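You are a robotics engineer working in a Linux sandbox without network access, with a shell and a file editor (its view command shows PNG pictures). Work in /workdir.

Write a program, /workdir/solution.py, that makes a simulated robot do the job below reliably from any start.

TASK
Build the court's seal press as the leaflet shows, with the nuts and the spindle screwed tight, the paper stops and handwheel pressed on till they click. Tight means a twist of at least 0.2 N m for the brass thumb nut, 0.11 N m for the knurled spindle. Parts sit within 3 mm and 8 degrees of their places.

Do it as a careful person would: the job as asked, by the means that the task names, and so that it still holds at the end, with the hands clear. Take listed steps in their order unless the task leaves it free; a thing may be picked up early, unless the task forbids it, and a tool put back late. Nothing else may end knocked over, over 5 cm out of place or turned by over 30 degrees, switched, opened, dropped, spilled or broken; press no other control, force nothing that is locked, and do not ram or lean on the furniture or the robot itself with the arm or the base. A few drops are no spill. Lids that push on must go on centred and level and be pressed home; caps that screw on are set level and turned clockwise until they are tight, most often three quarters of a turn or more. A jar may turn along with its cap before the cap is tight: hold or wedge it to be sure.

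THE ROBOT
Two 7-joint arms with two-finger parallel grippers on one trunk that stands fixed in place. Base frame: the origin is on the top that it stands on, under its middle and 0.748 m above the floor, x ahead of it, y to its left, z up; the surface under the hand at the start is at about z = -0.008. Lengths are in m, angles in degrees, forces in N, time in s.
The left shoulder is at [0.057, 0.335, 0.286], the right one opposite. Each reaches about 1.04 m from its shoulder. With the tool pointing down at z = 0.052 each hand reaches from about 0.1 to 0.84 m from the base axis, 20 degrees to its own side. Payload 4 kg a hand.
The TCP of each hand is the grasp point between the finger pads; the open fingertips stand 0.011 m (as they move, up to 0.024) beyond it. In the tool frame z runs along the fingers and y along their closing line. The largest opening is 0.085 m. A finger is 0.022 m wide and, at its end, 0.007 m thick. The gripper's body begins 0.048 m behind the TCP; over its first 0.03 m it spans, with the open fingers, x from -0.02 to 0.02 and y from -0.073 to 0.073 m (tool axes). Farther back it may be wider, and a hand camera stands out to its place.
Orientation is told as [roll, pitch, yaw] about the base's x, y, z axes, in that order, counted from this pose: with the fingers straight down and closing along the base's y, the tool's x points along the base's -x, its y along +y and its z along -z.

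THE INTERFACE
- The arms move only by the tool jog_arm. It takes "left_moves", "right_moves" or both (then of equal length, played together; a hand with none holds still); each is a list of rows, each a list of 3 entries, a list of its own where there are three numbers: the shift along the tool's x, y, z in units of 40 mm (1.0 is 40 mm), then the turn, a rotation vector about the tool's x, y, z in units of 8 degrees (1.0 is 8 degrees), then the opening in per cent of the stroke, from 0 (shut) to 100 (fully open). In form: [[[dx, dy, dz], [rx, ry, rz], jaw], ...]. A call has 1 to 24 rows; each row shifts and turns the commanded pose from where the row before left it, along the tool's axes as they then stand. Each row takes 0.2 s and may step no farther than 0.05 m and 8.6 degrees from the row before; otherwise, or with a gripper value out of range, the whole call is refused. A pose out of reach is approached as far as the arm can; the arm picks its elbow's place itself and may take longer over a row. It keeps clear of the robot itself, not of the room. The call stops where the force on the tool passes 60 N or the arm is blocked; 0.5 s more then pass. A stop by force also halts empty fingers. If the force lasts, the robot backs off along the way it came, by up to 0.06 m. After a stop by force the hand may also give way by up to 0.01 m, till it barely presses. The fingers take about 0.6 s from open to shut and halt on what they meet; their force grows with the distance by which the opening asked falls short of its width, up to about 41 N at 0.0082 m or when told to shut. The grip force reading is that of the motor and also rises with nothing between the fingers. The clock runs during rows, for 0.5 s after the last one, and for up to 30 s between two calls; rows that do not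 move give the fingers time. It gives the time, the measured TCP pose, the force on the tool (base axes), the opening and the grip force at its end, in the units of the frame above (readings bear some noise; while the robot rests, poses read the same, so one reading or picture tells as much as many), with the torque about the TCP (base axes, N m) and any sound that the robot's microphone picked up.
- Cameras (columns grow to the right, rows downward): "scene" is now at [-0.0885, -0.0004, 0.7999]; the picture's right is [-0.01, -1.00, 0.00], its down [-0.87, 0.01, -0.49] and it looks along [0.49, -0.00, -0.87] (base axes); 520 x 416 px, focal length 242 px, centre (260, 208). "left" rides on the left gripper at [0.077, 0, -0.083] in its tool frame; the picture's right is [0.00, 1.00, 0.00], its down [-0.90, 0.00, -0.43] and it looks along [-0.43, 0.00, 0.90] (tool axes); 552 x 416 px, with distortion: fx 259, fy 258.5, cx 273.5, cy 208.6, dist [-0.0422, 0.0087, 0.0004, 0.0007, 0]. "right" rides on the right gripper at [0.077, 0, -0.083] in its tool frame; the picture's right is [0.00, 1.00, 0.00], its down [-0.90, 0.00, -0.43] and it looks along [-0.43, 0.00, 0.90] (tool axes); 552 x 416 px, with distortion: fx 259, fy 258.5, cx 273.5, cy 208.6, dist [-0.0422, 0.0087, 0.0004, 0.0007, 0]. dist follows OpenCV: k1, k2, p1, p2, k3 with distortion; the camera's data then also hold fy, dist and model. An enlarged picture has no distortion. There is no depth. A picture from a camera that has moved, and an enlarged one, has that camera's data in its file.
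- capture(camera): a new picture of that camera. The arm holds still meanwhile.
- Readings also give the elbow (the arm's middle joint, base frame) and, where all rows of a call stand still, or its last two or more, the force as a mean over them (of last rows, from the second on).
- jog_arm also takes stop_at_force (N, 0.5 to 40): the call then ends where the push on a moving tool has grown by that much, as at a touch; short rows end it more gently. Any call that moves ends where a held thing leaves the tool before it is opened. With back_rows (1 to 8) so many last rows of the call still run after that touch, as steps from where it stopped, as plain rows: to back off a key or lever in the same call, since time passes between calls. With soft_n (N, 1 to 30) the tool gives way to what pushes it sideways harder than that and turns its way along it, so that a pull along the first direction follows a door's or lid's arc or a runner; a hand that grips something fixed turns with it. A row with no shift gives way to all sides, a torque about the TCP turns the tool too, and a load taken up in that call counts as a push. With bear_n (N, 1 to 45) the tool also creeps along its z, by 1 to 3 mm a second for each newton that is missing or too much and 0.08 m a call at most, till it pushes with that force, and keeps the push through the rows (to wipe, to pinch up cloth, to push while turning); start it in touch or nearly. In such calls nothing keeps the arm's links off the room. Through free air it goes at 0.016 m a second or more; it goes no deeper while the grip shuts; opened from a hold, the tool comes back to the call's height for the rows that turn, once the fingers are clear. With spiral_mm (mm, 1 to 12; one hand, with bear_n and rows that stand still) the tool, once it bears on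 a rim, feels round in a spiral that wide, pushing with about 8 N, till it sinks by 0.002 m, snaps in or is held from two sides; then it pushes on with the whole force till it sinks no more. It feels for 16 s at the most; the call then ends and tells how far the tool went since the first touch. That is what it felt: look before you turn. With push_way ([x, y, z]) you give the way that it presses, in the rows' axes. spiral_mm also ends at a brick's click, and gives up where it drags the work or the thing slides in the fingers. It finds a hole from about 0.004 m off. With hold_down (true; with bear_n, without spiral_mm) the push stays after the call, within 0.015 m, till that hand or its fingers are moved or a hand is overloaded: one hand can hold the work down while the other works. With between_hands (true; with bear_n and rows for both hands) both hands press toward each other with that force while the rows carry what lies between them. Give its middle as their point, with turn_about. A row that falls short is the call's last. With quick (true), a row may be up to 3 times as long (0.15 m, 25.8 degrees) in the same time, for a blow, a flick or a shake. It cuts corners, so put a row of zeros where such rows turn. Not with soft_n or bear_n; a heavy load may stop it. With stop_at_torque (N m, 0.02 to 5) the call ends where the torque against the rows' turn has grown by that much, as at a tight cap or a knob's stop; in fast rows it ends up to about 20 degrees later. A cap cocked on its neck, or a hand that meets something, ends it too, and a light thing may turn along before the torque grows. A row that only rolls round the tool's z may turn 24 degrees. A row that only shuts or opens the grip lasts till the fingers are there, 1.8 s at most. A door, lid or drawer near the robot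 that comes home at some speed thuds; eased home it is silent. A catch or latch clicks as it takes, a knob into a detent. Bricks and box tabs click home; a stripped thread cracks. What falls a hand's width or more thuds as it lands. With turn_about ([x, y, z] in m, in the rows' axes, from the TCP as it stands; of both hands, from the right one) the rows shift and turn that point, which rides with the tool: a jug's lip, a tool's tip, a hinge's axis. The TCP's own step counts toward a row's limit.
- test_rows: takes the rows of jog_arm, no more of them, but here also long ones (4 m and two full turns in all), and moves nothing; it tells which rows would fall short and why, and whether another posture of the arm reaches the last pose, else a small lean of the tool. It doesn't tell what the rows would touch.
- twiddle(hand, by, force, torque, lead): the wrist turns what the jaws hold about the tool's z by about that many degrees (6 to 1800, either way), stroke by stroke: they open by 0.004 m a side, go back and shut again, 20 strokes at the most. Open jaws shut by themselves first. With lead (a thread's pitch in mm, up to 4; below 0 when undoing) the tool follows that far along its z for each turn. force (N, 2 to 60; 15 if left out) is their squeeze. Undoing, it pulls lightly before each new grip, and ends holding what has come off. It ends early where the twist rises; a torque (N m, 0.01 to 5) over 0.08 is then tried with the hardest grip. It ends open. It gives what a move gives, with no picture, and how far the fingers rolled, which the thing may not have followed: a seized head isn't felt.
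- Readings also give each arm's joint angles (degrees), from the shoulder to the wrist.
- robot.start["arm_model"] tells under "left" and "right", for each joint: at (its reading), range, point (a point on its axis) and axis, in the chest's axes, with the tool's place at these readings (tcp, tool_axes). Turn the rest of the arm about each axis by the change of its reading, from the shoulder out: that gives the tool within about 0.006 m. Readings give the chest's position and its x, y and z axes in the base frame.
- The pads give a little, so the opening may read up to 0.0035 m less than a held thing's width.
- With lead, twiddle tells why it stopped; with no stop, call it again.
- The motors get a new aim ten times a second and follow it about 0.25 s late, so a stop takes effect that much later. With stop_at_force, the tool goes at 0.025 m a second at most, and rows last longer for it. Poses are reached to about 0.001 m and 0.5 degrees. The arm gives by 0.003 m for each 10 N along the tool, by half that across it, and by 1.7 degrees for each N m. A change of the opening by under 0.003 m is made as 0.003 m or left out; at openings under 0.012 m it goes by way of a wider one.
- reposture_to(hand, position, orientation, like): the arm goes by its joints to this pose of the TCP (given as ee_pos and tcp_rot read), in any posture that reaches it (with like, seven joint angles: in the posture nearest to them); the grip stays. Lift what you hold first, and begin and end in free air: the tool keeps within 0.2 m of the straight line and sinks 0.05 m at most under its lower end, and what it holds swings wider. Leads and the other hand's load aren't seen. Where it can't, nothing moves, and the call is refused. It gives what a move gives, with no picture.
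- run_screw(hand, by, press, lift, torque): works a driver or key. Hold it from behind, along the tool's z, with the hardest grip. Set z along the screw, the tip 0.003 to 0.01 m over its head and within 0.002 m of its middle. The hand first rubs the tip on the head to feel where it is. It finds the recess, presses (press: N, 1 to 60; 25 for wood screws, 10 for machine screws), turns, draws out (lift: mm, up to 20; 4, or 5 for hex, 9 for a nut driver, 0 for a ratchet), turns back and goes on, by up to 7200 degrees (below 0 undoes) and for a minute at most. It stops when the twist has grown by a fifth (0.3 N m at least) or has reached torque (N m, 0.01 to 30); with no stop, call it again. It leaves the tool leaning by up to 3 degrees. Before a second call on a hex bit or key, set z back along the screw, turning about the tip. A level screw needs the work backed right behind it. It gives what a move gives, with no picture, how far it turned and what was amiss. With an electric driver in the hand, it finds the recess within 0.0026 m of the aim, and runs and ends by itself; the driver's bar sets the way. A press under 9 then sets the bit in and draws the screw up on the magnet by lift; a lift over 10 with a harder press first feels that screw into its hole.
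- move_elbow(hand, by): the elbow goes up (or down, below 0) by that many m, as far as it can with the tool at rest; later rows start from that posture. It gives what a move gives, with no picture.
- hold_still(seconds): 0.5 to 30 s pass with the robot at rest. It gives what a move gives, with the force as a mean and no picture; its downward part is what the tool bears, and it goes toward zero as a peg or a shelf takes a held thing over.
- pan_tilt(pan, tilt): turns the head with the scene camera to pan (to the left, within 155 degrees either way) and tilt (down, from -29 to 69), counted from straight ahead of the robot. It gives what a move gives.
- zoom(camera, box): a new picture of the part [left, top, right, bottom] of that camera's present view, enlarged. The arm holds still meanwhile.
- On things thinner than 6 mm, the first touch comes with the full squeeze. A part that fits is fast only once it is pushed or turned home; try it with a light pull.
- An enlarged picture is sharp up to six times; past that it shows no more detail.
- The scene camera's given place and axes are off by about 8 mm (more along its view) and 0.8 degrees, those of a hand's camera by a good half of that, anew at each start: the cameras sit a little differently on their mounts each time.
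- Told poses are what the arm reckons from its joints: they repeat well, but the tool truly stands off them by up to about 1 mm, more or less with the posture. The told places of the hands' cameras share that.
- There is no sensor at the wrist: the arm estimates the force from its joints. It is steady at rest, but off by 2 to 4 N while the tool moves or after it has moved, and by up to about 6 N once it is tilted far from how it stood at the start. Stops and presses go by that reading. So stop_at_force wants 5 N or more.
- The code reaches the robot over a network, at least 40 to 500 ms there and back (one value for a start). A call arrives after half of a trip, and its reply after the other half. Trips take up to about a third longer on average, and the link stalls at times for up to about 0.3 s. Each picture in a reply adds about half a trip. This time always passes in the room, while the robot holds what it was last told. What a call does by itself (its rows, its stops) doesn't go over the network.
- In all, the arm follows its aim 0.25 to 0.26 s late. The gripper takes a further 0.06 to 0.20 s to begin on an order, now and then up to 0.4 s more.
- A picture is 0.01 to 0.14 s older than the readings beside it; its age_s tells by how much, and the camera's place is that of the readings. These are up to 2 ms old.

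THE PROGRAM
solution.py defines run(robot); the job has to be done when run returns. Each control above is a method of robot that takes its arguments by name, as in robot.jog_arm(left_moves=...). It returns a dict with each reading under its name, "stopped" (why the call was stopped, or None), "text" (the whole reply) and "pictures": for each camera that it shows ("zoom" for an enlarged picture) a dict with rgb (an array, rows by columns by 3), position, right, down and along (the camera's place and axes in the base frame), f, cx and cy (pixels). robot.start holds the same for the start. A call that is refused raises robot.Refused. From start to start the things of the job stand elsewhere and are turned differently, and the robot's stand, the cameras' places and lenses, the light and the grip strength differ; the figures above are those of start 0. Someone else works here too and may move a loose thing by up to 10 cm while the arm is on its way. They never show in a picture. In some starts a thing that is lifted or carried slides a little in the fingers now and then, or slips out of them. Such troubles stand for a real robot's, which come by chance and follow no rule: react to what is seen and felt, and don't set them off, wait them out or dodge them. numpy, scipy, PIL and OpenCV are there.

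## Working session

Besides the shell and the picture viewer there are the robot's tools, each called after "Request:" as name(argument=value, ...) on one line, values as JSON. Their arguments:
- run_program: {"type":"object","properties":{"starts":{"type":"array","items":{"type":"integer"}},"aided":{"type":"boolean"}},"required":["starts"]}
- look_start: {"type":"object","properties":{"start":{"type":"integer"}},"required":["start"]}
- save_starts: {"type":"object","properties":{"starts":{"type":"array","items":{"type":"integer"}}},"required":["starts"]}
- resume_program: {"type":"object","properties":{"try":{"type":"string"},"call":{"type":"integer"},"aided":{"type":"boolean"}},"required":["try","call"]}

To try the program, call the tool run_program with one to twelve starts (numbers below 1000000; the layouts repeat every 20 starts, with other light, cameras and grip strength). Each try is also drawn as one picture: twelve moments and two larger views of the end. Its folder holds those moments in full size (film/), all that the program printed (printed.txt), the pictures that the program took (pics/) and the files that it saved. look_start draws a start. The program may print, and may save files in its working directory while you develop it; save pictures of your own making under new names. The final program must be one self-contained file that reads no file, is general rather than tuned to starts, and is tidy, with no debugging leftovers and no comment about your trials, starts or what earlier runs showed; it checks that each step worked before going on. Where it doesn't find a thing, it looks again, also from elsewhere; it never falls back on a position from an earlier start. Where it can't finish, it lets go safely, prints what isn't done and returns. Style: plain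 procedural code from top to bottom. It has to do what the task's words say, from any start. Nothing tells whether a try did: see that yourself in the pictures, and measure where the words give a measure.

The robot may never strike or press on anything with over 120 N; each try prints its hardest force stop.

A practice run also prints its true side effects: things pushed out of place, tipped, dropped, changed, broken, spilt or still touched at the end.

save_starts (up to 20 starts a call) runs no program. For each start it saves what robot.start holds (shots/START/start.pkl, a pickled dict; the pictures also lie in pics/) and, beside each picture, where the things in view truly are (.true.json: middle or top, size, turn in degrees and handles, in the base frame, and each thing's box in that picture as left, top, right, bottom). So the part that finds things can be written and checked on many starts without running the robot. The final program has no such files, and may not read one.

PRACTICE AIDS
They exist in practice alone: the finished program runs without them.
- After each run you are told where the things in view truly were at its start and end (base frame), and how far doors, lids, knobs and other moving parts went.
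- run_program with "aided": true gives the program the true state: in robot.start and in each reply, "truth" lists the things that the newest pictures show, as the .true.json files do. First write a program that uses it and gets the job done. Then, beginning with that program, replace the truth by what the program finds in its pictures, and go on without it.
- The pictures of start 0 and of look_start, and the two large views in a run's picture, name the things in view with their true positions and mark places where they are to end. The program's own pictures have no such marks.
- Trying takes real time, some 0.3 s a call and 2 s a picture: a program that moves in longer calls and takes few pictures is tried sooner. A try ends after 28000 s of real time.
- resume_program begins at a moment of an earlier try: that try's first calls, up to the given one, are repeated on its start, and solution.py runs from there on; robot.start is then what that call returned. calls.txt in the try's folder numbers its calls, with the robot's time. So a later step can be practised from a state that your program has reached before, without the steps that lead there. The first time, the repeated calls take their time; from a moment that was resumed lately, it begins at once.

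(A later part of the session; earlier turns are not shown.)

```bash
cd /workdir && cat src/e_motion.py src/f_cameras.py src/g_finding.py
```

```text
# ---------------------------------------------------------------- moving

UPPER_ARM, FOREARM, WRIST_TO_TCP = 421, 314, 309.5
PARKED_JOINTS = [-8, 12, 0, 95, 0, 73, 38]
TOOL_ZERO = np.diag([-1.0, 1.0, -1.0])


def order(control, **arguments):
    """Calls a control of the robot and keeps its readings."""
    reply = getattr(state["robot"], control)(**arguments)
    state["reading"].update(reply)
    state["clicked"] |= any("heard" in line and ("snap" in line or "click" in line) for line in reply["text"].splitlines())
    return reply


def measured(hand):
    axes = Rotation.from_euler("xyz", state["reading"][hand + "_tcp_rot"], degrees=True).as_matrix()
    return frame(1000 * np.array(state["reading"][hand + "_ee_pos"]), axes @ TOOL_ZERO)


def opening(hand):
    return 1000 * state["reading"][hand + "_opening"]


def force(hand):
    return np.array(state["reading"][hand + "_contact_force"])


def hand_solids(hand):
    """The hand's fingers as they now stand, as shapes with poses."""
    shape, pose = pads(opening(hand))
    return [(fingers(opening(hand)), measured(hand)), (shape, measured(hand) @ pose)]


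def shoulder(hand):
    return np.array([60, 335 * SIDE[hand], 286])


def posture(hand, pose):
    """For an arm with its elbow up: the shoulder's distance to the wrist, the wrist's bend and its roll."""
    span = pose[:3, 3] - WRIST_TO_TCP * pose[:3, 2] - shoulder(hand)
    reach, along = length(span), unit(span)
    near = np.clip((UPPER_ARM ** 2 + reach ** 2 - FOREARM ** 2) / (2 * reach), -UPPER_ARM, UPPER_ARM)
    elbow = near * along + np.sqrt(UPPER_ARM ** 2 - near ** 2) * unit(Z - along[2] * along)
    forearm = pose[:3, :3].T @ unit(span - elbow)
    return reach, angle_between(forearm, Z), heading(forearm)


def reachable(hand, pose, grace=0):
    reach, bend, roll = posture(hand, pose)
    return min(reach - 256, 712 - reach, bend - 9, 108 - bend, 162 - abs(roll)) > -grace


def way_between(hand, start, end, spacing=np.inf):
    """Poses along a straight way, turning the way round that the wrist's roll allows."""
    swing = np.cross(start[:3, 2], end[:3, 2])
    swing = unit(swing) * angle_between(start[:3, 2], end[:3, 2])
    twist = turn_vector((spin(swing) @ start[:3, :3]).T @ end[:3, :3])[2]
    if abs(twist) > 15 or length(end[:3, 3] - start[:3, 3]) > 100:
        roll = posture(hand, start)[2] - posture(hand, end)[2]
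        twist = roll + wrapped(twist - roll)
    count = int(max(np.hypot(length(swing), twist) / min(spacing, 60), length(end[:3, 3] - start[:3, 3]) / spacing)) + 1
    return [frame(start[:3, 3] + share * (end[:3, 3] - start[:3, 3]),
                  spin(share * swing) @ start[:3, :3] @ spin(Z * share * twist))
            for share in np.arange(1, count + 1) / count]


def rows_through(hand, poses, step):
    """Rows of at most step mm from the present aim through the poses."""
    rows, here = [], state[hand]["aim"]
    for pose in poses:
        change = difference(pose, here)
        count = max(1, int(np.ceil(max(length(change[:3]) / step, length(change[3:]) / 8.4))))
        for _ in range(count):
            local = here[:3, :3].T @ change.reshape(2, 3).T / count
            rows.append([(local[:, 0] / 40).tolist(), (local[:, 1] / 8).tolist(), state[hand]["jaw"]])
            here = nudged(here, change / count)
    return rows


def resting_rows(hand, count):
    return [[[0, 0, 0], [0, 0, 0], state[hand]["jaw"]]] * count


def forget_aim(hand):
    state[hand].update(aim=measured(hand), samples=1)


def trim_aim(hand):
    """The arm scatters round its aim, so the reckoned aim is drawn only gently towards each reading."""
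    arm = state[hand]
    error = difference(measured(hand), arm["aim"])
    arm["samples"] = min(arm["samples"] + 1, 4)
    arm["aim"] = nudged(arm["aim"], error / arm["samples"])


def go(hand, *poses, step=45, free=True, **options):
    """Moves through the poses and gives the last reply. In free air, a move that falls short fails."""
    way = [state[hand]["aim"]]
    for pose in poses:
        way += way_between(hand, way[-1], pose)
    rows = rows_through(hand, way[1:], step) + resting_rows(hand, 2 * free)
    for first in range(0, len(rows), 24):
        reply = order("jog_arm", **{hand + "_moves": rows[first:first + 24]}, **options)
        if reply["stopped"]:
            break
    state[hand]["aim"] = way[-1]
    error = difference(measured(hand), way[-1])
    if reply["stopped"] or (free and (length(error[:3]) > 3 or length(error[3:]) > 2)):
        print("short", hand, error.round(1), reply["stopped"])  #DBG
        forget_aim(hand)
        if free and (reply["stopped"] or length(error[:3]) > 8 or length(error[3:]) > 4):
            raise Failed(f"the {hand} hand fell short: {reply['stopped'] or 'out of reach'}")
    elif free:
        trim_aim(hand)
    return reply


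def set_jaws(hand, width):
    state[hand]["jaw"] = float(np.clip(100 * width / STROKE, 0, 100))
    order("jog_arm", **{hand + "_moves": resting_rows(hand, 1)})


def parking(hand):
    return frame((450, 385 * SIDE[hand], 330), downward(-30 * SIDE[hand]))


def unwind(hand):
    """Brings the arm by its joints into its usual posture, elbow up, at its parking place."""
    pose = parking(hand)
    order("reposture_to", hand=hand, position=(pose[:3, 3] / 1000).tolist(), like=PARKED_JOINTS,
          orientation=Rotation.from_matrix(pose[:3, :3] @ TOOL_ZERO).as_euler("xyz", degrees=True).tolist())
    order("jog_arm", **{hand + "_moves": [[[0, 0, -0.1], [0, 0, 0], state[hand]["jaw"]]] + resting_rows(hand, 2)})
    forget_aim(hand)
    print("unwind", hand, difference(measured(hand), pose).round(1), state["reading"][hand + "_joint angles"])  #DBG


# ---------------------------------------------------------------- cameras

def told_pose(picture):
    axes = Rotation.from_matrix(np.array([picture["right"], picture["down"], picture["along"]]).T).as_matrix()
    return frame(1000 * np.array(picture["position"]), axes)


def enlarged(camera, camera_pose, point, radius):
    """An enlarged picture that shows at least radius round a point, where the camera's field allows."""
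    whole = state["lenses"][camera]
    size = np.array(whole["rgb"].shape[1::-1])
    local = carry(inverse(camera_pose), point)
    half = size / 2 * np.clip(2 * whole["f"] * radius / local[2] / size[1], 1 / 6, 0.99)
    middle = np.clip((whole["cx"], whole["cy"]) + whole["f"] * local[:2] / local[2], half, size - half)
    return order("zoom", camera=camera, box=np.r_[middle - half, middle + half].tolist())["pictures"]["zoom"]


def hand_view(hand, point, radius, blockers=()):
    """A hand camera's view of a point; it also holds the tool's pose at that moment."""
    arm = state[hand]
    picture = enlarged(hand, measured(hand) @ arm["mount"], point, radius)
    tool = told_pose(picture) @ inverse(arm["told mount"])
    view = make_view(picture, tool @ arm["mount"], [*hand_solids(hand), *blockers])
    view["tool"] = tool
    if "mat" in arm:
        view["mat"] = arm["mat"]
    return view


def scene_view(point, radius):
    head = state["scene"]
    view = make_view(enlarged("scene", head["pose"], point, radius), head["pose"])
    if "mat" in head:
        view["mat"] = head["mat"]
    return view


def mat_colour(views, press):
    """The colour of the well lit mat round the press."""
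    spots = [(x, y, 0) for x in range(-110, 111, 5) for y in range(-90, 91, 5) if abs(x) > 92 or abs(y) > 62]
    colours = []
    for view in views:
        pixels = project(view, carry(press, spots)).astype(int)
        pixels = pixels[inside(view, pixels)]
        colours.append(view["rgb"][pixels[:, 1], pixels[:, 0]])
    colours = np.concatenate(colours).astype(float)
    return np.median(colours[colours[:, 1] >= np.percentile(colours[:, 1], 30)], axis=0)


def best_fit(shape, attitudes, view, middle, half, grain, slack):
    """The best fitting pose of a large, plain shape, with its support and covariance."""
    matches = rough_matches(shape, attitudes, view, middle, half, grain)
    return max((fit(shape, pose, [view], slack, 2 * grain) for _, pose in matches[:4]), key=lambda result: result[1])


def find_board():
    """Finds the board with the head's camera; its error is taken out once the hands have seen the press."""
    state["scene"] = {"pose": told_pose(order("capture", camera="scene")["pictures"]["scene"])}
    middle = np.array([320.0, 0, 0])
    view = scene_view(middle, 420)
    attitudes = [turn(Z, yaw) for yaw in range(-115, -64)]
    pose, support, _ = best_fit(BOARD + MAT + PLATE, attitudes, view, middle, 180, 3, [30, 30, 15, 1, 1, 3])
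    if support < 0.3:
        raise Failed("the board is not in sight")
    state["scene"].update(mat=mat_colour([view], pose), press=pose)
    state["press"] = frame(pose[:3, 3], spin(Z * heading(pose[:3, 0])))


def solve_mount(hand, press_views, finger_views):
    """Sets the camera's mount and the press so that all views agree."""
    arm, press, sights = state[hand], state["press"], []
    for view in press_views:
        view["pose"] = view["tool"] @ arm["mount"]
        seen, _, spread = fit(PLATE + RODS, view["pose"] @ view["press"], [view], [5] * 3 + [2] * 3, 1)
        sights.append((view, seen, spread + np.diag([0.25] * 3 + [0.06] * 3) ** 2, None))
    for view in finger_views:
        view["pose"] = view["tool"] @ arm["mount"]
        shape, place = pads(view["opening"])
        seen, _, spread = max((fit(shape, view["tool"] @ shift(z=z) @ place, [view], [1] * 3 + [0.2] * 3, 0.7)
                               for z in np.arange(-3, 4)), key=lambda result: result[1])
        sights.append((view, seen, spread + np.diag([0.15] * 3 + [0.3] * 3) ** 2, place))

    def misfits(change):
        mount, errors = nudged(arm["mount"], change[:6]), [change[9:11] / 0.05, change[:3] / 10]
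        for view, seen, spread, place in sights:
            expected = nudged(press, change[6:]) if place is None else view["tool"] @ place
            error = difference(view["tool"] @ mount @ inverse(view["pose"]) @ seen, expected)
            errors.append(np.linalg.solve(np.linalg.cholesky(spread), error))
        return np.concatenate(errors)

    change = least_squares(misfits, np.zeros(12), loss="soft_l1").x
    arm["mount"], state["press"] = nudged(arm["mount"], change[:6]), nudged(press, change[6:] * (1, 1, 1, 0, 0, 1))
    print(hand, "mount", difference(arm["mount"], arm["told mount"]).round(2), "press", state["press"][:3, 3].round(2), round(heading(state["press"][:3, 0]), 2), "worst", np.abs(misfits(np.r_[np.zeros(6), change[6:]])).max().round(1))  #DBG


def calibrate(hand):
    """Works out where the hand's camera sits and where the press stands, from views of it and of the fingers."""
    arm, press = state[hand], state["press"]
    towards_robot = heading(-press[:3, 1])
    views, finger_views = [], []
    for azimuth, tilt, height, width in ((30, 0, 190, 50), (0, 0, 145, 22), (0, 25, 155, 85), (90, 0, 150, 85),
                                         (150, 0, 150, 85), (210, 0, 150, 85), (270, 0, 150, 85)):
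        axes = downward(towards_robot + azimuth * SIDE[hand], tilt)
        pose = frame(press[:3, 3] - height * axes[:, 2], axes)
        if not reachable(hand, pose):
            continue
        arm["jaw"] = 100 * width / STROKE
        go(hand, pose)
        if width < 85:
            finger_views.append(hand_view(hand, carry(pose, Z * 8), 34) | {"blockers": [], "opening": opening(hand)})
        view = hand_view(hand, carry(press, Z * 35), 85 if views else 120)
        attitudes = [shift(z=press[2, 3] + rise) @ turn(Z, heading(press[:3, 0]) + yaw)
                     for rise in ((0,) if views else (-24, -12, 0, 12, 24)) for yaw in (-2, 0, 2)]
        seen, support, _ = best_fit(PLATE, attitudes, view, press[:3, 3], 25 if views else 60, 1.2, [20] * 3 + [1, 1, 3])
        print(hand, "press", round(support, 2), difference(seen, press).round(2))  #DBG
        if support > 0.4:
            views.append(view | {"press": inverse(view["pose"]) @ seen})
            press = frame(seen[:3, 3], spin(Z * heading(seen[:3, 0])))
    if len(views) < 3:
        raise Failed(f"the {hand} camera does not make out the press")
    state["press"] = press
    solve_mount(hand, views, [])
    solve_mount(hand, views, finger_views)
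    arm["level"], arm["mat"] = state["press"][2, 3], mat_colour(views, state["press"])


def survey():
    """Pictures of the whole board and its surroundings from the head's camera, set right by the board itself."""
    head = state["scene"]
    seen = head.pop("press", state["press"])
    views = [scene_view(carry(seen, (x, y, 0)), 130) for x in (-280, 0, 280) for y in (-85, 115)]
    seen, support, _ = fit(BOARD + MAT + HOLDERS + PLATE + RODS, seen, views, [10, 10, 10, 1, 1, 1], 2)
    correction = state["press"] @ inverse(seen)
    print("survey", round(support, 2), difference(state["press"], seen).round(2))  #DBG
    head["pose"] = correction @ head["pose"]
    for view in views:
        view["pose"] = head["pose"]
    if "leaflet" not in state:
        state["leaflet"] = max((fit(LEAFLET[:1], state["press"] @ shift(x) @ LEAFLET_PLACE, views, [10, 0, 0, 0, 0, 0], 4,
                                    axes=state["press"][:3, :3]) for x in range(-40, 41, 10)), key=lambda result: result[1])[0]
    return views


def get_ready(robot):
    state.clear()
    state.update(robot=robot, reading=dict(robot.start), lenses=robot.start["pictures"], built=[], clicked=False,
                 parts=[{"name": name, "pose": None, "hand": None} for name, _, _ in STEPS])
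    for hand in HANDS:
        mount = inverse(measured(hand)) @ told_pose(robot.start["pictures"][hand])
        state[hand] = {"mount": mount, "told mount": mount, "jaw": 100.0, "way out": None}
        forget_aim(hand)
    for hand in HANDS:
        here = measured(hand)
        go(hand, frame((min(here[0, 3], 380), here[1, 3], max(here[2, 3], 350)), here[:3, :3]), free=False)
        unwind(hand)
    find_board()
    for hand in HANDS:
        calibrate(hand)
        go(hand, shift(z=60) @ state[hand]["aim"], parking(hand))


# ---------------------------------------------------------------- finding the loose parts

BARS = ("guide bar", "bridge")
EITHER_WAY_UP = ("black pillar", "brass pillar", "thumb nut", "guide bar")
RESTING_TILTS = {"paper stop": (90, 180), "counter die": (0,), "seal die": (0, 108), "black pillar": (0, 90),
                 "brass pillar": (0, 90), "thumb nut": (0, 90), "spindle": (90,), "handwheel": (0,),
                 "guide bar": (0,), "bridge": (0,)}


def off_board(point):
    """How far a point lies beyond the board's edges, along the board's x and y."""
    return (np.abs(carry(inverse(state["press"]), point) - BOARD[0]["middle"]) - BOARD[0]["half"])[:2]


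def attitudes_at(name, middle, half):
    """The ways that a part may rest in a square: on level ground, or leaning on the board's edge."""
    if name in BARS:
        return [spin(Z * yaw) for yaw in range(0, 180, 3)]
    widest = 180 if name in EITHER_WAY_UP else 360
    ways = [leaning(azimuth, tilt) for tilt in RESTING_TILTS[name] for azimuth in range(0, widest if tilt % 180 else 1, 15)]
    for axis in np.flatnonzero(np.abs(off_board(middle) - 8) < half):
        across = heading(state["press"][:3, axis])
        ways += [leaning(across + swing, tilt) for swing in (-25, 0, 25, 155, 180, 205) for tilt in range(22, widest // 2 - 10, 23)]
    return ways


def ground(name):
    return [(GROUND + (HOLDERS if name in BARS else []), state["press"])]


def grounded(name, pose, eye):
    """The pose moved along the line of sight until the part rests on something."""
    points = carry(pose, skin(SHAPES[name], 4))
    ray = (pose[:3, 3] - eye) / (pose[2, 3] - eye[2])
    rises = state["press"][2, 3] - points[:, 2].min() + np.arange(-BOARD_THICK, REST_TOP + 1)
    gaps = clearance((points + rises[:, None, None] * ray).reshape(-1, 3), ground(name)).reshape(len(rises), -1).min(axis=1)
    return shift(*ray * rises[np.argmax(np.minimum(gaps, 0) - 0.15 * rises)]) @ pose


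def settled(name, pose):
    """The pose without the small errors of measuring: at a resting tilt if near one, and touching the ground."""
    tilt = min(RESTING_TILTS[name], key=lambda resting: abs(resting - lean(pose)))
    if abs(tilt - lean(pose)) < (1.5 if name in BARS else 5):
        pose = nudged(pose, np.r_[0, 0, 0, unit(np.cross(Z, pose[:3, 2])) * (tilt - lean(pose))])
    gap = clearance(carry(pose, skin(SHAPES[name], 2)), ground(name)).min()
    return shift(z=-gap) @ pose if abs(gap) < 3 else pose


def merit(name, pose, views, support):
    """How sure it is that the part lies there, from its edges' support and its paint."""
    return support * (0.2 + 0.8 * np.mean([paint_share(SHAPES[name], pose, view) for view in views]))


def best_view(views, point):
    return min(views, key=lambda view: np.abs(2 * project(view, point) / view["size"] - 1).max())


def furniture():
    press = state["press"]
    return [(HOLDERS, press), (PLATE + RODS + state["built"], press), (LEAFLET, state["leaflet"]), (STANDS, frame())]


def other_parts(part=None):
    return [(SHAPES[other["name"]], other["pose"]) for other in state["parts"] if other is not part and other["pose"] is not None]


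def likely_spots(name, views):
    """Spots of a part's paint that no known thing accounts for, the most striking first."""
    level = state["press"][2, 3]
    grid = np.array([(x, y, level + 6) for x in range(0, 700, 5) for y in range(-650, 650, 5)])
    grid = grid[clearance(grid, [(WALLS, state["press"])]) > 10]
    strength = np.zeros(len(grid))
    for view in views:
        eye, pixels = view["pose"][:3, 3], project(view, grid).astype(int)
        blur = min(SHAPES[name][0]["half"][1], 12) * view["f"] / (eye[2] - level)
        paint = paint_map(view, SHAPES[name][0]["paint"])
        paint = cv2.blur(paint, (int(1.5 * blur) + 1,) * 2) - 0.7 * cv2.blur(paint, (int(6 * blur) + 1,) * 2)
        seen = np.flatnonzero(inside(view, pixels))
        seen = seen[paint[pixels[seen, 1], pixels[seen, 0]] > 0.1]
        behind = grid[seen] + (grid[seen] - eye) * 16 / (eye[2] - level)
        seen = seen[~screened(behind, eye, furniture() + other_parts(), 1.5)]
        strength[seen] = np.maximum(strength[seen], paint[pixels[seen, 1], pixels[seen, 0]])
    spots = []
    while strength.max() > 0.1 and len(spots) < 16:
        spots.append(grid[strength.argmax()])
        strength[length(grid - spots[-1]) < (40 if name in BARS else 18)] = 0
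    return spots


def may_rest(name, pose):
    """Whether a part can stay in a pose: as it does on level ground, or propped on the board's edge."""
    if clearance(pose[None, :3, 3], furniture()[1:])[0] < 3:
        return False
    return min(abs(lean(pose) - tilt) for tilt in RESTING_TILTS[name]) < 5 or -1 < off_board(pose[:3, 3]).max() < 18


def sightings_at(name, view, spot, half):
    """Likely poses of a part near a spot, one for each tilt, as (merit, name, pose)."""
    shape, eye, found = SHAPES[name], view["pose"][:3, 3], {}
    attitudes = [frame(Z * spot, axes) for axes in attitudes_at(name, spot, half)]
    matches = rough_matches(shape, attitudes, view, spot, half, 1.5 if name in BARS else 0.8, shape[0]["paint"])
    for score, pose in matches[:40]:
        tilt = round(lean(pose))
        if tilt not in found and score > 0.5 * matches[0][0] and may_rest(name, pose := grounded(name, pose, eye)):
            sway = 3 if tilt % 90 else 0.5
            pose, support, _ = fit(shape, pose, [view], [3, 3, 0.5, sway, sway, 8], 1.5)
            found[tilt] = (merit(name, pose, [view], support) * (0.9 if tilt % 90 else 1), name, grounded(name, pose, eye))
    return list(found.values())


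def overlap(name, pose, other_name, other_pose):
    depths = [clearance(carry(a, skin(SHAPES[first], 5)), [(SHAPES[second], b)]).min()
              for first, a, second, b in ((name, pose, other_name, other_pose), (other_name, other_pose, name, pose))]
    return min(depths) < -3 or length(pose[:3, 3] - other_pose[:3, 3]) < 11


def search(views):
    """Looks in the pictures for all parts whose place is unknown: large ones first, and look-alikes together."""
    state["found"] = []  #DBG
    for names in (("counter die", "bridge", "handwheel"), ("guide bar", "black pillar"),
                  ("seal die", "brass pillar", "thumb nut"), ("paper stop", "spindle")):
        lost = [part for part in state["parts"] if part["pose"] is None and part["name"] in names]
        found = [sighting for name in {part["name"] for part in lost} for spot in likely_spots(name, views)
                 for sighting in sightings_at(name, best_view(views, spot), spot, SHAPES[name][0]["half"].max() + 10)]
        state["found"] += found  #DBG
        for score, name, pose in sorted(found, key=lambda sighting: -sighting[0]):
            wanted = [part for part in lost if part["name"] == name and part["pose"] is None]
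            known = [part for part in state["parts"] if part["pose"] is not None]
            if wanted and score > 0.15 and not any(overlap(name, pose, part["name"], part["pose"]) for part in known):
                wanted[0].update(pose=settled(name, pose), merit=score)
```

```bash
cd /workdir && cat src/h_planning.py src/i_handling.py
```

```text
# ---------------------------------------------------------------- planning grasps and ways

GRIP_DEPTHS = {"paper stop": 12, "counter die": 6, "seal die": 20, "black pillar": 14, "guide bar": 9,
               "brass pillar": 14, "bridge": 12, "thumb nut": 10, "spindle": 10, "handwheel": 10}
ROUTE_COSTS = {"ready": 0, "pass on": 1, "stand up": 2, "lay down": 4}


def obstacles(hand, part=None):
    """All that the hand has to keep clear of, but for one part."""
    other_hand = [(PALM, measured(OTHER[hand])), *hand_solids(OTHER[hand])]
    return [(GROUND + WALLS, state["press"])] + other_hand + furniture() + other_parts(part)


def nearby(things, point, reach):
    """The things, cut down to their solids within reach of a point."""
    near = [([solid for solid in shape if clearance([point], [([solid], pose)], reach)[0] < reach], pose) for shape, pose in things]
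    return [(shape, pose) for shape, pose in near if shape]


@lru_cache
def hand_points(width):
    """Points on the fingertips and on the rest of the hand, in the tool's frame."""
    shape, pose = pads(width)
    return np.r_[carry(pose, skin(shape, 3.5)), skin(fingers(width)[::2], 5)], skin(fingers(width)[1::2] + PALM, 9)


def room(tool, width, things):
    """The gap between the hand and the things; the coarser bulk of the hand counts as somewhat larger."""
    tips, bulk = hand_points(round(width))
    gap = clearance(carry(tool, tips), things).min()
    return gap if gap < 0 else min(gap, clearance(carry(tool, bulk), things).min() - 4)


def strain(hand, tool):
    """How awkward a pose is for the arm; infinite unless the pose and the way up from it are in reach."""
    if not all(reachable(hand, shift(z=rise) @ tool) for rise in (0, 60, 120)):
        return np.inf
    reach, bend, roll = posture(hand, tool)
    return (0.3 * (roll / 160) ** 4 + 0.05 * abs(roll / 160) + 0.2 * ramp(reach, 290, 256) + 0.6 * ramp(reach, 400, 712)
            + 0.3 * ramp(bend, 90, 108) + 0.3 * ramp(bend, 25, 9))


def handle(name):
    """The piece by which a part is held while it is fitted."""
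    return SHAPES[name][name == "seal die"]


def firmness(points):
    """How many of the points, told from the middle of the fingertips, lie well within the pads."""
    beyond = np.c_[np.abs(points[:, 0]) - PAD_WIDE / 2, points[:, 2]] + 5
    return ramp(5 - length(np.maximum(beyond, 0)) - np.minimum(beyond.max(axis=1), 0), 0, 3).sum()


def holds(name, axes, down):
    """Good ways to hold a part with these axes and this way down in the tool's frame: (cost, route, its place, width)."""
    slant, top = angle_between(axes[:, 2], -Z), handle(name)["middle"][2] + handle(name)["half"][2]
    endwise, surface, found = abs(axes[1, 2]) > 0.9, skin(SHAPES[name], 2), {}
    for solid in SHAPES[name][:1 + (name in ("paper stop", "seal die", "spindle") and not endwise)]:
        middle, half, width = solid["middle"], solid["half"], 2 * solid["half"][1]
        if endwise:
            middle, width = Z * (surface[:, 2].min() + surface[:, 2].max()) / 2, np.ptp(surface[:, 2])
        spine = np.outer(np.arange(0.5 - half[2], half[2]), axes[:, 2])
        tips = hand_points(round(width))[0] - Z * tip_reach(width)
        above_ground = ((surface - middle) @ axes.T @ down).max() - (tips @ down).max() - 1.3
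        for aside in range(-30, 31, 6) if name in BARS else (0, *range(-15, 16, 2)):
            deepest = min((above_ground + aside * down[0]) / down[2], GRIP_DEPTHS[name] - half[2] if slant < 3 else 12)
            for depth in np.arange(deepest, -14, -1.5):
                place = np.array([aside, 0, -depth])
                firm = firmness(spine + place * (name not in BARS, 1, 1))
                free = top - middle[2] - ((tips - place) @ axes[:, 2]).max()
                if slant < 3 and solid is handle(name) and (name in BARS or not aside):
                    route = "ready"
                elif free > 8.5 and not endwise:
                    route, firm = "pass on", min(firm, free - 3)
                else:
                    route = "stand up" if slant < 55 and 0 in RESTING_TILTS[name] else "lay down"
                if firm > 3.5:
                    cost = ROUTE_COSTS[route] + 3 / firm + 0.006 * abs(aside) - 0.002 * depth
                    found.setdefault(route, []).append((cost, route, place + Z * tip_reach(width) - axes @ middle, width))
    return [entry for entries in found.values() for entry in sorted(entries, key=lambda entry: entry[0])[:24]]


def approaches(name, pose):
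    """Tool axes whose closing line is level and meets the part squarely."""
    tilt = min(lean(pose), 180 - lean(pose))
    if name in BARS:
        azimuths = heading(pose[:3, 0]) + np.array([0, 180])
    elif tilt < 1:
        azimuths = np.arange(0, 360, 15)
    else:
        azimuths = heading(pose[:3, 2]) + np.arange(0, 360, 90 if tilt > 89 else 180)
    for azimuth in azimuths:
        towards = pose[:3, 2] @ spin(Z * azimuth)
        square = -heading(towards[[2, 0]]) if abs(towards[1]) < 0.9 else 0
        for tilt in np.arange(square % 7.5 - 60, 56, 7.5):
            yield downward(azimuth, tilt)


def plan_grasp(part, hands=HANDS):
    """The cheapest grasp that is in reach and touches nothing else."""
    name, options, known = part["name"], [], {}
    for pose in [part["pose"], part["pose"] @ turn(X, 180)][:1 + (name in EITHER_WAY_UP)]:
        for axes in approaches(name, pose):
            local = axes.T @ pose[:3, :3]
            key = tuple(np.r_[local[:, 2], axes[2]].round(2))
            for hand in hands:
                effort = strain(hand, frame(pose[:3, 3] - 20 * axes[:, 2], axes)) + 0.008 * angle_between(axes[:, 2], -Z)
                if effort < np.inf:
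                    known[key] = known[key] if key in known else holds(name, local, -axes[2])
                    options += [(effort + cost, hand, route, pose, frame(pose[:3, 3] - axes @ place, axes), width)
                                for cost, route, place, width in known[key]]
    things, best = {hand: nearby(obstacles(hand, part), part["pose"][:3, 3], 250) for hand in hands}, {"cost": np.inf}
    for cost, hand, route, pose, tool, width in sorted(options, key=lambda option: option[0]):
        for wide in (width + 12, width + 6):
            cost += 0.1 * (wide < width + 12)
            if cost < best["cost"] and room(tool, width, things[hand]) > 0.6 and room(tool, wide, things[hand]) > 0.6:
                total = cost + 0.4 * ramp(room(shift(z=4) @ tool, wide, things[hand]), 4.8, 0.6)
                if total < best["cost"] and room(tool, width + 5, [(SHAPES[name], pose)]) > 1.2:
                    best = {"cost": total, "hand": hand, "route": route, "tool": tool, "hold": inverse(tool) @ pose,
                            "width": width, "wide": wide}
    if "tool" not in best:
        raise Failed(f"there is no room to grasp the {name}")
    return best


def plan_pose(hand, part, wanted, turns, wide):
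    """The best tool pose, with its cost, that holds the part at a wanted pose turned about the vertical."""
    things, options = obstacles(hand, part), []
    for angle in turns:
        tool = nudged(wanted, np.r_[0, 0, 0, Z * angle]) @ inverse(part["hold"])
        if strain(hand, tool) < np.inf and room(tool, wide, things) > 0:
            cramped = ramp(room(shift(z=6) @ tool, wide, things), 7, 0)
            blind = screened([wanted[:3, 3] + Z * 15], carry(tool, state[hand]["mount"][:3, 3]), [(RODS, state["press"])], 9)[0]
            options.append((strain(hand, tool) + cramped + 0.3 * blind, tool))
    return min(options, key=lambda option: option[0], default=(np.inf, None))


def plan_way(hand, goal, part=None):
    """Poses that lead up, across and down to the goal, clear of everything, also with a part in the hand."""
    start, things = state[hand]["aim"], obstacles(hand, part)
    load = carry(part["hold"], skin(SHAPES[part["name"]], 8)) if part else np.zeros((1, 3))
    width = max(opening(hand), state[hand]["jaw"] * STROKE / 100)

    def passable(poses, margin):
        samples = poses[:1] + [pose for pair in zip(poses, poses[1:]) for pose in way_between(hand, *pair, 15)]
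        return all(reachable(hand, pose, 3) for pose in samples) and all(
            min(room(pose, width, things), clearance(carry(pose, load), things).min()) > margin for pose in samples)

    detours = [[]] + [[(x, y * SIDE[hand], axes)] for x, y in ((380, 200), (420, 335), (330, 0))
                      for axes in (goal[:3, :3], start[:3, :3], downward(heading((x - 60, (y - 335) * SIDE[hand]))))]
    for margin in (12, 2):
        for detour in detours:
            for height in (0, 110, 140, 170, 200, 240, 320):
                ends = [shift(z=max(height - pose[2, 3], 0)) @ pose for pose in (start, goal)]
                middle = [frame((x, y, min(end[2, 3] for end in ends)), axes) for x, y, axes in detour]
                if passable([ends[0], *middle, ends[1]], margin):
                    return [ends[0], *middle, ends[1], goal]
    raise Failed(f"the {hand} hand finds no clear way")


def plan_viewpoint(hand, point, other_eyes=()):
    """A handy pose from which the hand's camera sees a point, from another side than the other eyes do."""
    things, options = nearby(obstacles(hand), point, 350), []
    screens = [(shape, pose) for shape, pose in things if clearance([point], [(shape, pose)])[0] > 0]
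    for azimuth in range(0, 360, 20):
        for tilt in (0, -15, 15, 30, 45, -30, -45):
            axes = downward(azimuth, tilt)
            tool = frame(point - 110 * axes[:, 2], axes)
            eye = carry(tool, state[hand]["mount"][:3, 3])
            cost = strain(hand, tool) + 0.01 * abs(tilt) + 0.002 * length(difference(tool, state[hand]["aim"])[3:])
            cost += sum(2 * ramp(angle_between(unit(eye - point), unit(other - point)), 28, 0) for other in other_eyes)
            cost += screened([point], eye, screens, 3)[0]
            options.append((cost, tool))
    for cost, tool in sorted(options, key=lambda option: option[0]):
        if cost < np.inf and room(tool, STROKE, things) > 13:
            return tool
    raise Failed(f"the {hand} hand cannot get a look")


# ---------------------------------------------------------------- taking a part up and turning it upright

def travel(hand, goal, part=None):
    go(hand, *plan_way(hand, goal, part), step=30 if part else 45)


def approach(hand, start, goal, part=None):
    """Travels to a start in free air, which is also the way out again, and goes on straight."""
    travel(hand, start, part)
    state[hand]["way out"] = start
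    go(hand, goal, step=20)


def withdraw(hand):
    if state[hand]["way out"] is not None:
        go(hand, state[hand]["way out"], step=15)
        state[hand]["way out"] = None


def let_go(part):
    hand, part["hand"] = part["hand"], None
    set_jaws(hand, part["wide"])
    withdraw(hand)


def park(hand):
    if length(difference(state[hand]["aim"], parking(hand))) > 10:
        travel(hand, parking(hand))


def look_over():
    """Checks from the head's camera that the loose parts lie where they did, and searches for those that do not."""
    for hand in HANDS:
        park(hand)
    views = survey()
    for part in state["parts"]:
        if part["pose"] is not None:
            view = best_view(views, part["pose"][:3, 3])
            pose, support, _ = fit(SHAPES[part["name"]], part["pose"], [view], [2, 2, 0.3, 0.5, 0.5, 3], 1.5)
            score = merit(part["name"], pose, [view], support)
            if score < 0.6 * part["merit"]:
                print("lost", part["name"], round(score, 2), round(part["merit"], 2))  #DBG
                part["pose"] = None
    search(views)


def close_view(hand, part):
    """The hand camera's view of a loose part."""
    point = part["pose"][:3, 3]
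    screens = nearby(furniture() + other_parts(part) + [(BOARD, shift(z=-2) @ state["press"])], point, 90)
    return hand_view(hand, point, extent(SHAPES[part["name"]]) + 18, screens)


def inspect(hand, part):
    """Measures a loose part from two sides. Gives the small shift between the part's pose and where this hand sees it."""
    name, point, views = part["name"], part["pose"][:3, 3], []
    state[hand]["jaw"] = 100.0
    for _ in range(2):
        travel(hand, plan_viewpoint(hand, point, [view["pose"][:3, 3] for view in views]))
        views.append(close_view(hand, part))
    guesses = [part["pose"]] + [pose for view in views for _, _, pose in sightings_at(name, view, point, 12)]
    fits = [fit(SHAPES[name], pose, views, [4, 4, 4, 8, 8, 8], 3) for pose in guesses]
    score, pose = max(((merit(name, pose, views, support), pose) for pose, support, _ in fits), key=lambda result: result[0])
    print("inspect", hand, name, round(score, 2), "lean", round(lean(pose), 1), "moved", (pose - part["pose"])[:3, 3], "settle", (pose - settled(name, pose))[:3, 3], truth_error(name, pose))  #DBG
    sketch(views, [(SHAPES[name], pose)], f"{name} {score:.2f}")  #DBG
    if score < 0.2:
        part["pose"] = None
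        raise Failed(f"the {name} is not where it was seen")
    part["pose"] = settled(name, pose)
    return (pose - part["pose"])[:3, 3]


def pick_up(part):
    """Grasps and lifts a loose part. Gives the hand and what has to follow."""
    name = part["name"]
    try:
        looking = plan_grasp(part)["hand"]
    except Failed:
        looking = "left" if part["pose"][1, 3] > 0 else "right"
    offset = inspect(looking, part)
    grasp = plan_grasp(part)
    hand, tool, pose = grasp["hand"], shift(*offset) @ grasp["tool"], shift(*offset) @ part["pose"]
    print("grasp", {k: v for k, v in grasp.items() if k not in ("tool", "hold")}, grasp["hold"][:3, 2:].T.ravel(), "tilt", round(180 - lean(tool)))  #DBG
    park(OTHER[hand])
    state[hand]["jaw"] = 100 * grasp["wide"] / STROKE
    rise = np.ptp(carry(pose, skin(SHAPES[name], 10))[:, 2]) + 6
    approach(hand, shift(z=rise + 30) @ tool, shift(z=rise) @ tool)
    view = close_view(hand, part)
    seen, support, _ = fit(SHAPES[name], pose, [view], [2, 2, 0.1, 0.1, 0.1, 2], 1.5)
    print("last look", round(support, 2), difference(seen, pose))  #DBG
    sketch([view], [(SHAPES[name], seen)], f"last {support:.2f}")  #DBG
    if support < 0.3 or length(difference(seen, pose)) > 4:
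        raise Failed(f"the {name} has moved")
    tool = shift(*(seen - pose)[:3, 3]) @ tool
    go(hand, tool, step=5, free=False, stop_at_force=10)
    if (measured(hand) - tool)[2, 3] > 2.5:
        raise Failed(f"the fingers met something on their way to the {name}")
    set_jaws(hand, 0)
    part.update(pose=None, hand=hand, hold=grasp["hold"], width=grasp["width"], wide=grasp["wide"])
    if not gripped(part):
        let_go(part)
        raise Failed(f"the fingers missed the {name}")
    withdraw(hand)
    measure_hold(part)
    return grasp["route"]


def gripped(part):
    return -3.6 < opening(part["hand"]) - part["width"] < 2


def measure_hold(part, screens=()):
    """Measures how the part sits in the fingers."""
    hand, shape = part["hand"], SHAPES[part["name"]]
    view = hand_view(hand, (measured(hand) @ part["hold"])[:3, 3], extent(shape) + 12, screens)
    tool = view["tool"]
    pose, support, _ = fit(shape, tool @ part["hold"], [view], [1, 0.3, 1, 0.3, 3, 0.3], 2, axes=tool[:3, :3])
    print("hold", round(support, 2), round(merit(part["name"], pose, [view], support), 2), difference(inverse(tool) @ pose, part["hold"]), "o", opening(hand), truth_error(part["name"], pose))  #DBG
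    sketch([view], [(shape, pose)], f"hold {support:.2f}")  #DBG
    if support < 0.2 or not gripped(part):
        raise Failed(f"the {part['name']} has slipped")
    part["hold"] = inverse(tool) @ pose


def plan_passing(part):
    """Where the hand holds the part out so that the other can take it by its top: both tools' poses."""
    name, giver, taker = part["name"], part["hand"], OTHER[part["hand"]]
    solid, axis = handle(name), part["hold"][:3, 2]
    width, top = 2 * solid["half"][1], solid["middle"][2] + solid["half"][2]
    free = top - carry(inverse(part["hold"]), hand_points(round(part["width"]))[0])[:, 2].max()
    place = carry(part["hold"], Z * (top - min(free - 1.5, GRIP_DEPTHS[name]) + tip_reach(width)))
    outward = unit(np.cross(Y, axis)) * np.sign(np.cross(Y, axis) @ (Z - 0.1 * X))
    taking = frame(place, np.c_[outward, np.cross(outward, axis), -axis])
    things, options = [(GROUND + WALLS, state["press"])] + furniture(), []
    for x, z in ((340, 190), (400, 230), (300, 230), (340, 280)):
        for azimuth in range(0, 360, 15):
            for tilt in range(-90, 91, 10):
                giving = frame((x, 0, z), downward(azimuth, tilt))
                if reachable(giver, giving @ shift(z=-70)) and reachable(taker, giving @ taking @ shift(z=-80)):
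                    options.append((strain(giver, giving) + strain(taker, giving @ taking), giving))
    for cost, giving in sorted(options, key=lambda option: option[0]):
        if free > 6 and cost < np.inf and min(room(giving, STROKE, things), room(giving @ taking, STROKE, things)) > 15:
            return giving, taking
    raise Failed(f"the {name} cannot be passed on")


def pass_on(part):
    """Passes the part to the other hand, which takes it from its top."""
    name, giver, taker = part["name"], part["hand"], OTHER[part["hand"]]
    shape, width = SHAPES[name], 2 * handle(name)["half"][1]
    giving, taking = plan_passing(part)
    travel(giver, giving, part)
    measure_hold(part)
    hold = inverse(plan_passing(part)[1]) @ part["hold"]
    pose = measured(giver) @ part["hold"]
    state[taker]["jaw"] = 100 * (width + 14) / STROKE
    approach(taker, pose @ inverse(hold) @ shift(z=-80), pose @ inverse(hold) @ shift(z=-25))
    view = hand_view(taker, pose[:3, 3], extent(shape) + 12, hand_solids(giver))
    seen, support, _ = fit(shape, pose, [view], [1, 1, 1, 1, 1, 1], 2.5)
    print("passing", round(support, 2), difference(seen, pose), truth_error(name, seen))  #DBG
    sketch([view], [(shape, seen)], f"pass {support:.2f}")  #DBG
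    if support < 0.2 or not gripped(part):
        raise Failed(f"the {name} has slipped")
    go(taker, seen @ inverse(hold), step=5, free=False, stop_at_force=10)
    if length(difference(measured(taker), seen @ inverse(hold))[:3]) > 3:
        raise Failed(f"the other hand does not reach the {name}")
    set_jaws(taker, 0)
    set_jaws(giver, part["width"] + 16)
    part.update(hand=taker, hold=hold, width=width, wide=width + 10)
    state[taker]["way out"], state[giver]["way out"] = None, state[giver]["aim"] @ shift(z=-70)
    withdraw(giver)
    park(giver)
    measure_hold(part)


def set_down(part):
    """Puts the part on a free spot of the mat where it is easy to grasp, upright if the hold allows."""
    name, hand, press = part["name"], part["hand"], state["press"]
    spots = carry(press, [(x, y, 0) for x in range(-280, 281, 10) for y in range(-90, 91, 10)])
    gaps = clearance(spots + Z * 3, furniture() + other_parts(part), extent(SHAPES[name]) + 30)
    efforts = [strain(hand, frame(spot + Z * 30, downward(heading(spot - shoulder(hand))))) for spot in spots]
    spots = spots[np.argsort(np.array(efforts) - 0.05 * gaps)][:60:4]
    for tilt in RESTING_TILTS[name]:
        axis = part["hold"][:3, 2]
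        ups = [spin(Y * way * tilt) @ axis for way in (-1, 1)]
        up = min(ups, key=lambda vector: vector[2])
        resting = frame(axes=downward(0, heading((-up[2], up[0]))) @ part["hold"][:3, :3])
        resting = shift(z=-carry(resting, skin(SHAPES[name], 2))[:, 2].min()) @ resting
        for spot in spots if up[2] < -0.5 else ():
            cost, tool = plan_pose(hand, part, shift(*spot) @ resting, range(0, 360, 15), part["wide"])
            if cost < 0.6:
                approach(hand, shift(z=60) @ tool, shift(z=12) @ tool, part)
                go(hand, shift(z=-0.3) @ tool, step=2, free=False, stop_at_force=7)
                part.update(pose=settled(name, measured(hand) @ part["hold"]), merit=0.3)
                let_go(part)
                return
    raise Failed(f"there is no room to put the {name} down")


def fetch(name, goal):
    """Brings a part of that name into a hand that holds it from its top."""
    look_over()
    known = [part for part in state["parts"] if part["name"] == name and part["pose"] is not None]
    if not known:
        raise Failed(f"the {name} is not to be found")
    part = min(known, key=lambda part: length(part["pose"][:3, 3] - goal))
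    for _ in range(3):
        route = pick_up(part)
        if route == "pass on":
            pass_on(part)
        if route in ("ready", "pass on"):
            return part
        set_down(part)
    raise Failed(f"the {name} cannot be turned upright")


def recover():
    """After a mishap: backs the hands out and puts down what they still hold."""
    for part in state["parts"]:
        if part["hand"] and opening(part["hand"]) < 2:
            let_go(part)
    for hand in HANDS:
        withdraw(hand)
    for part in state["parts"]:
        if part["hand"]:
            park(OTHER[part["hand"]])
            set_down(part)
```

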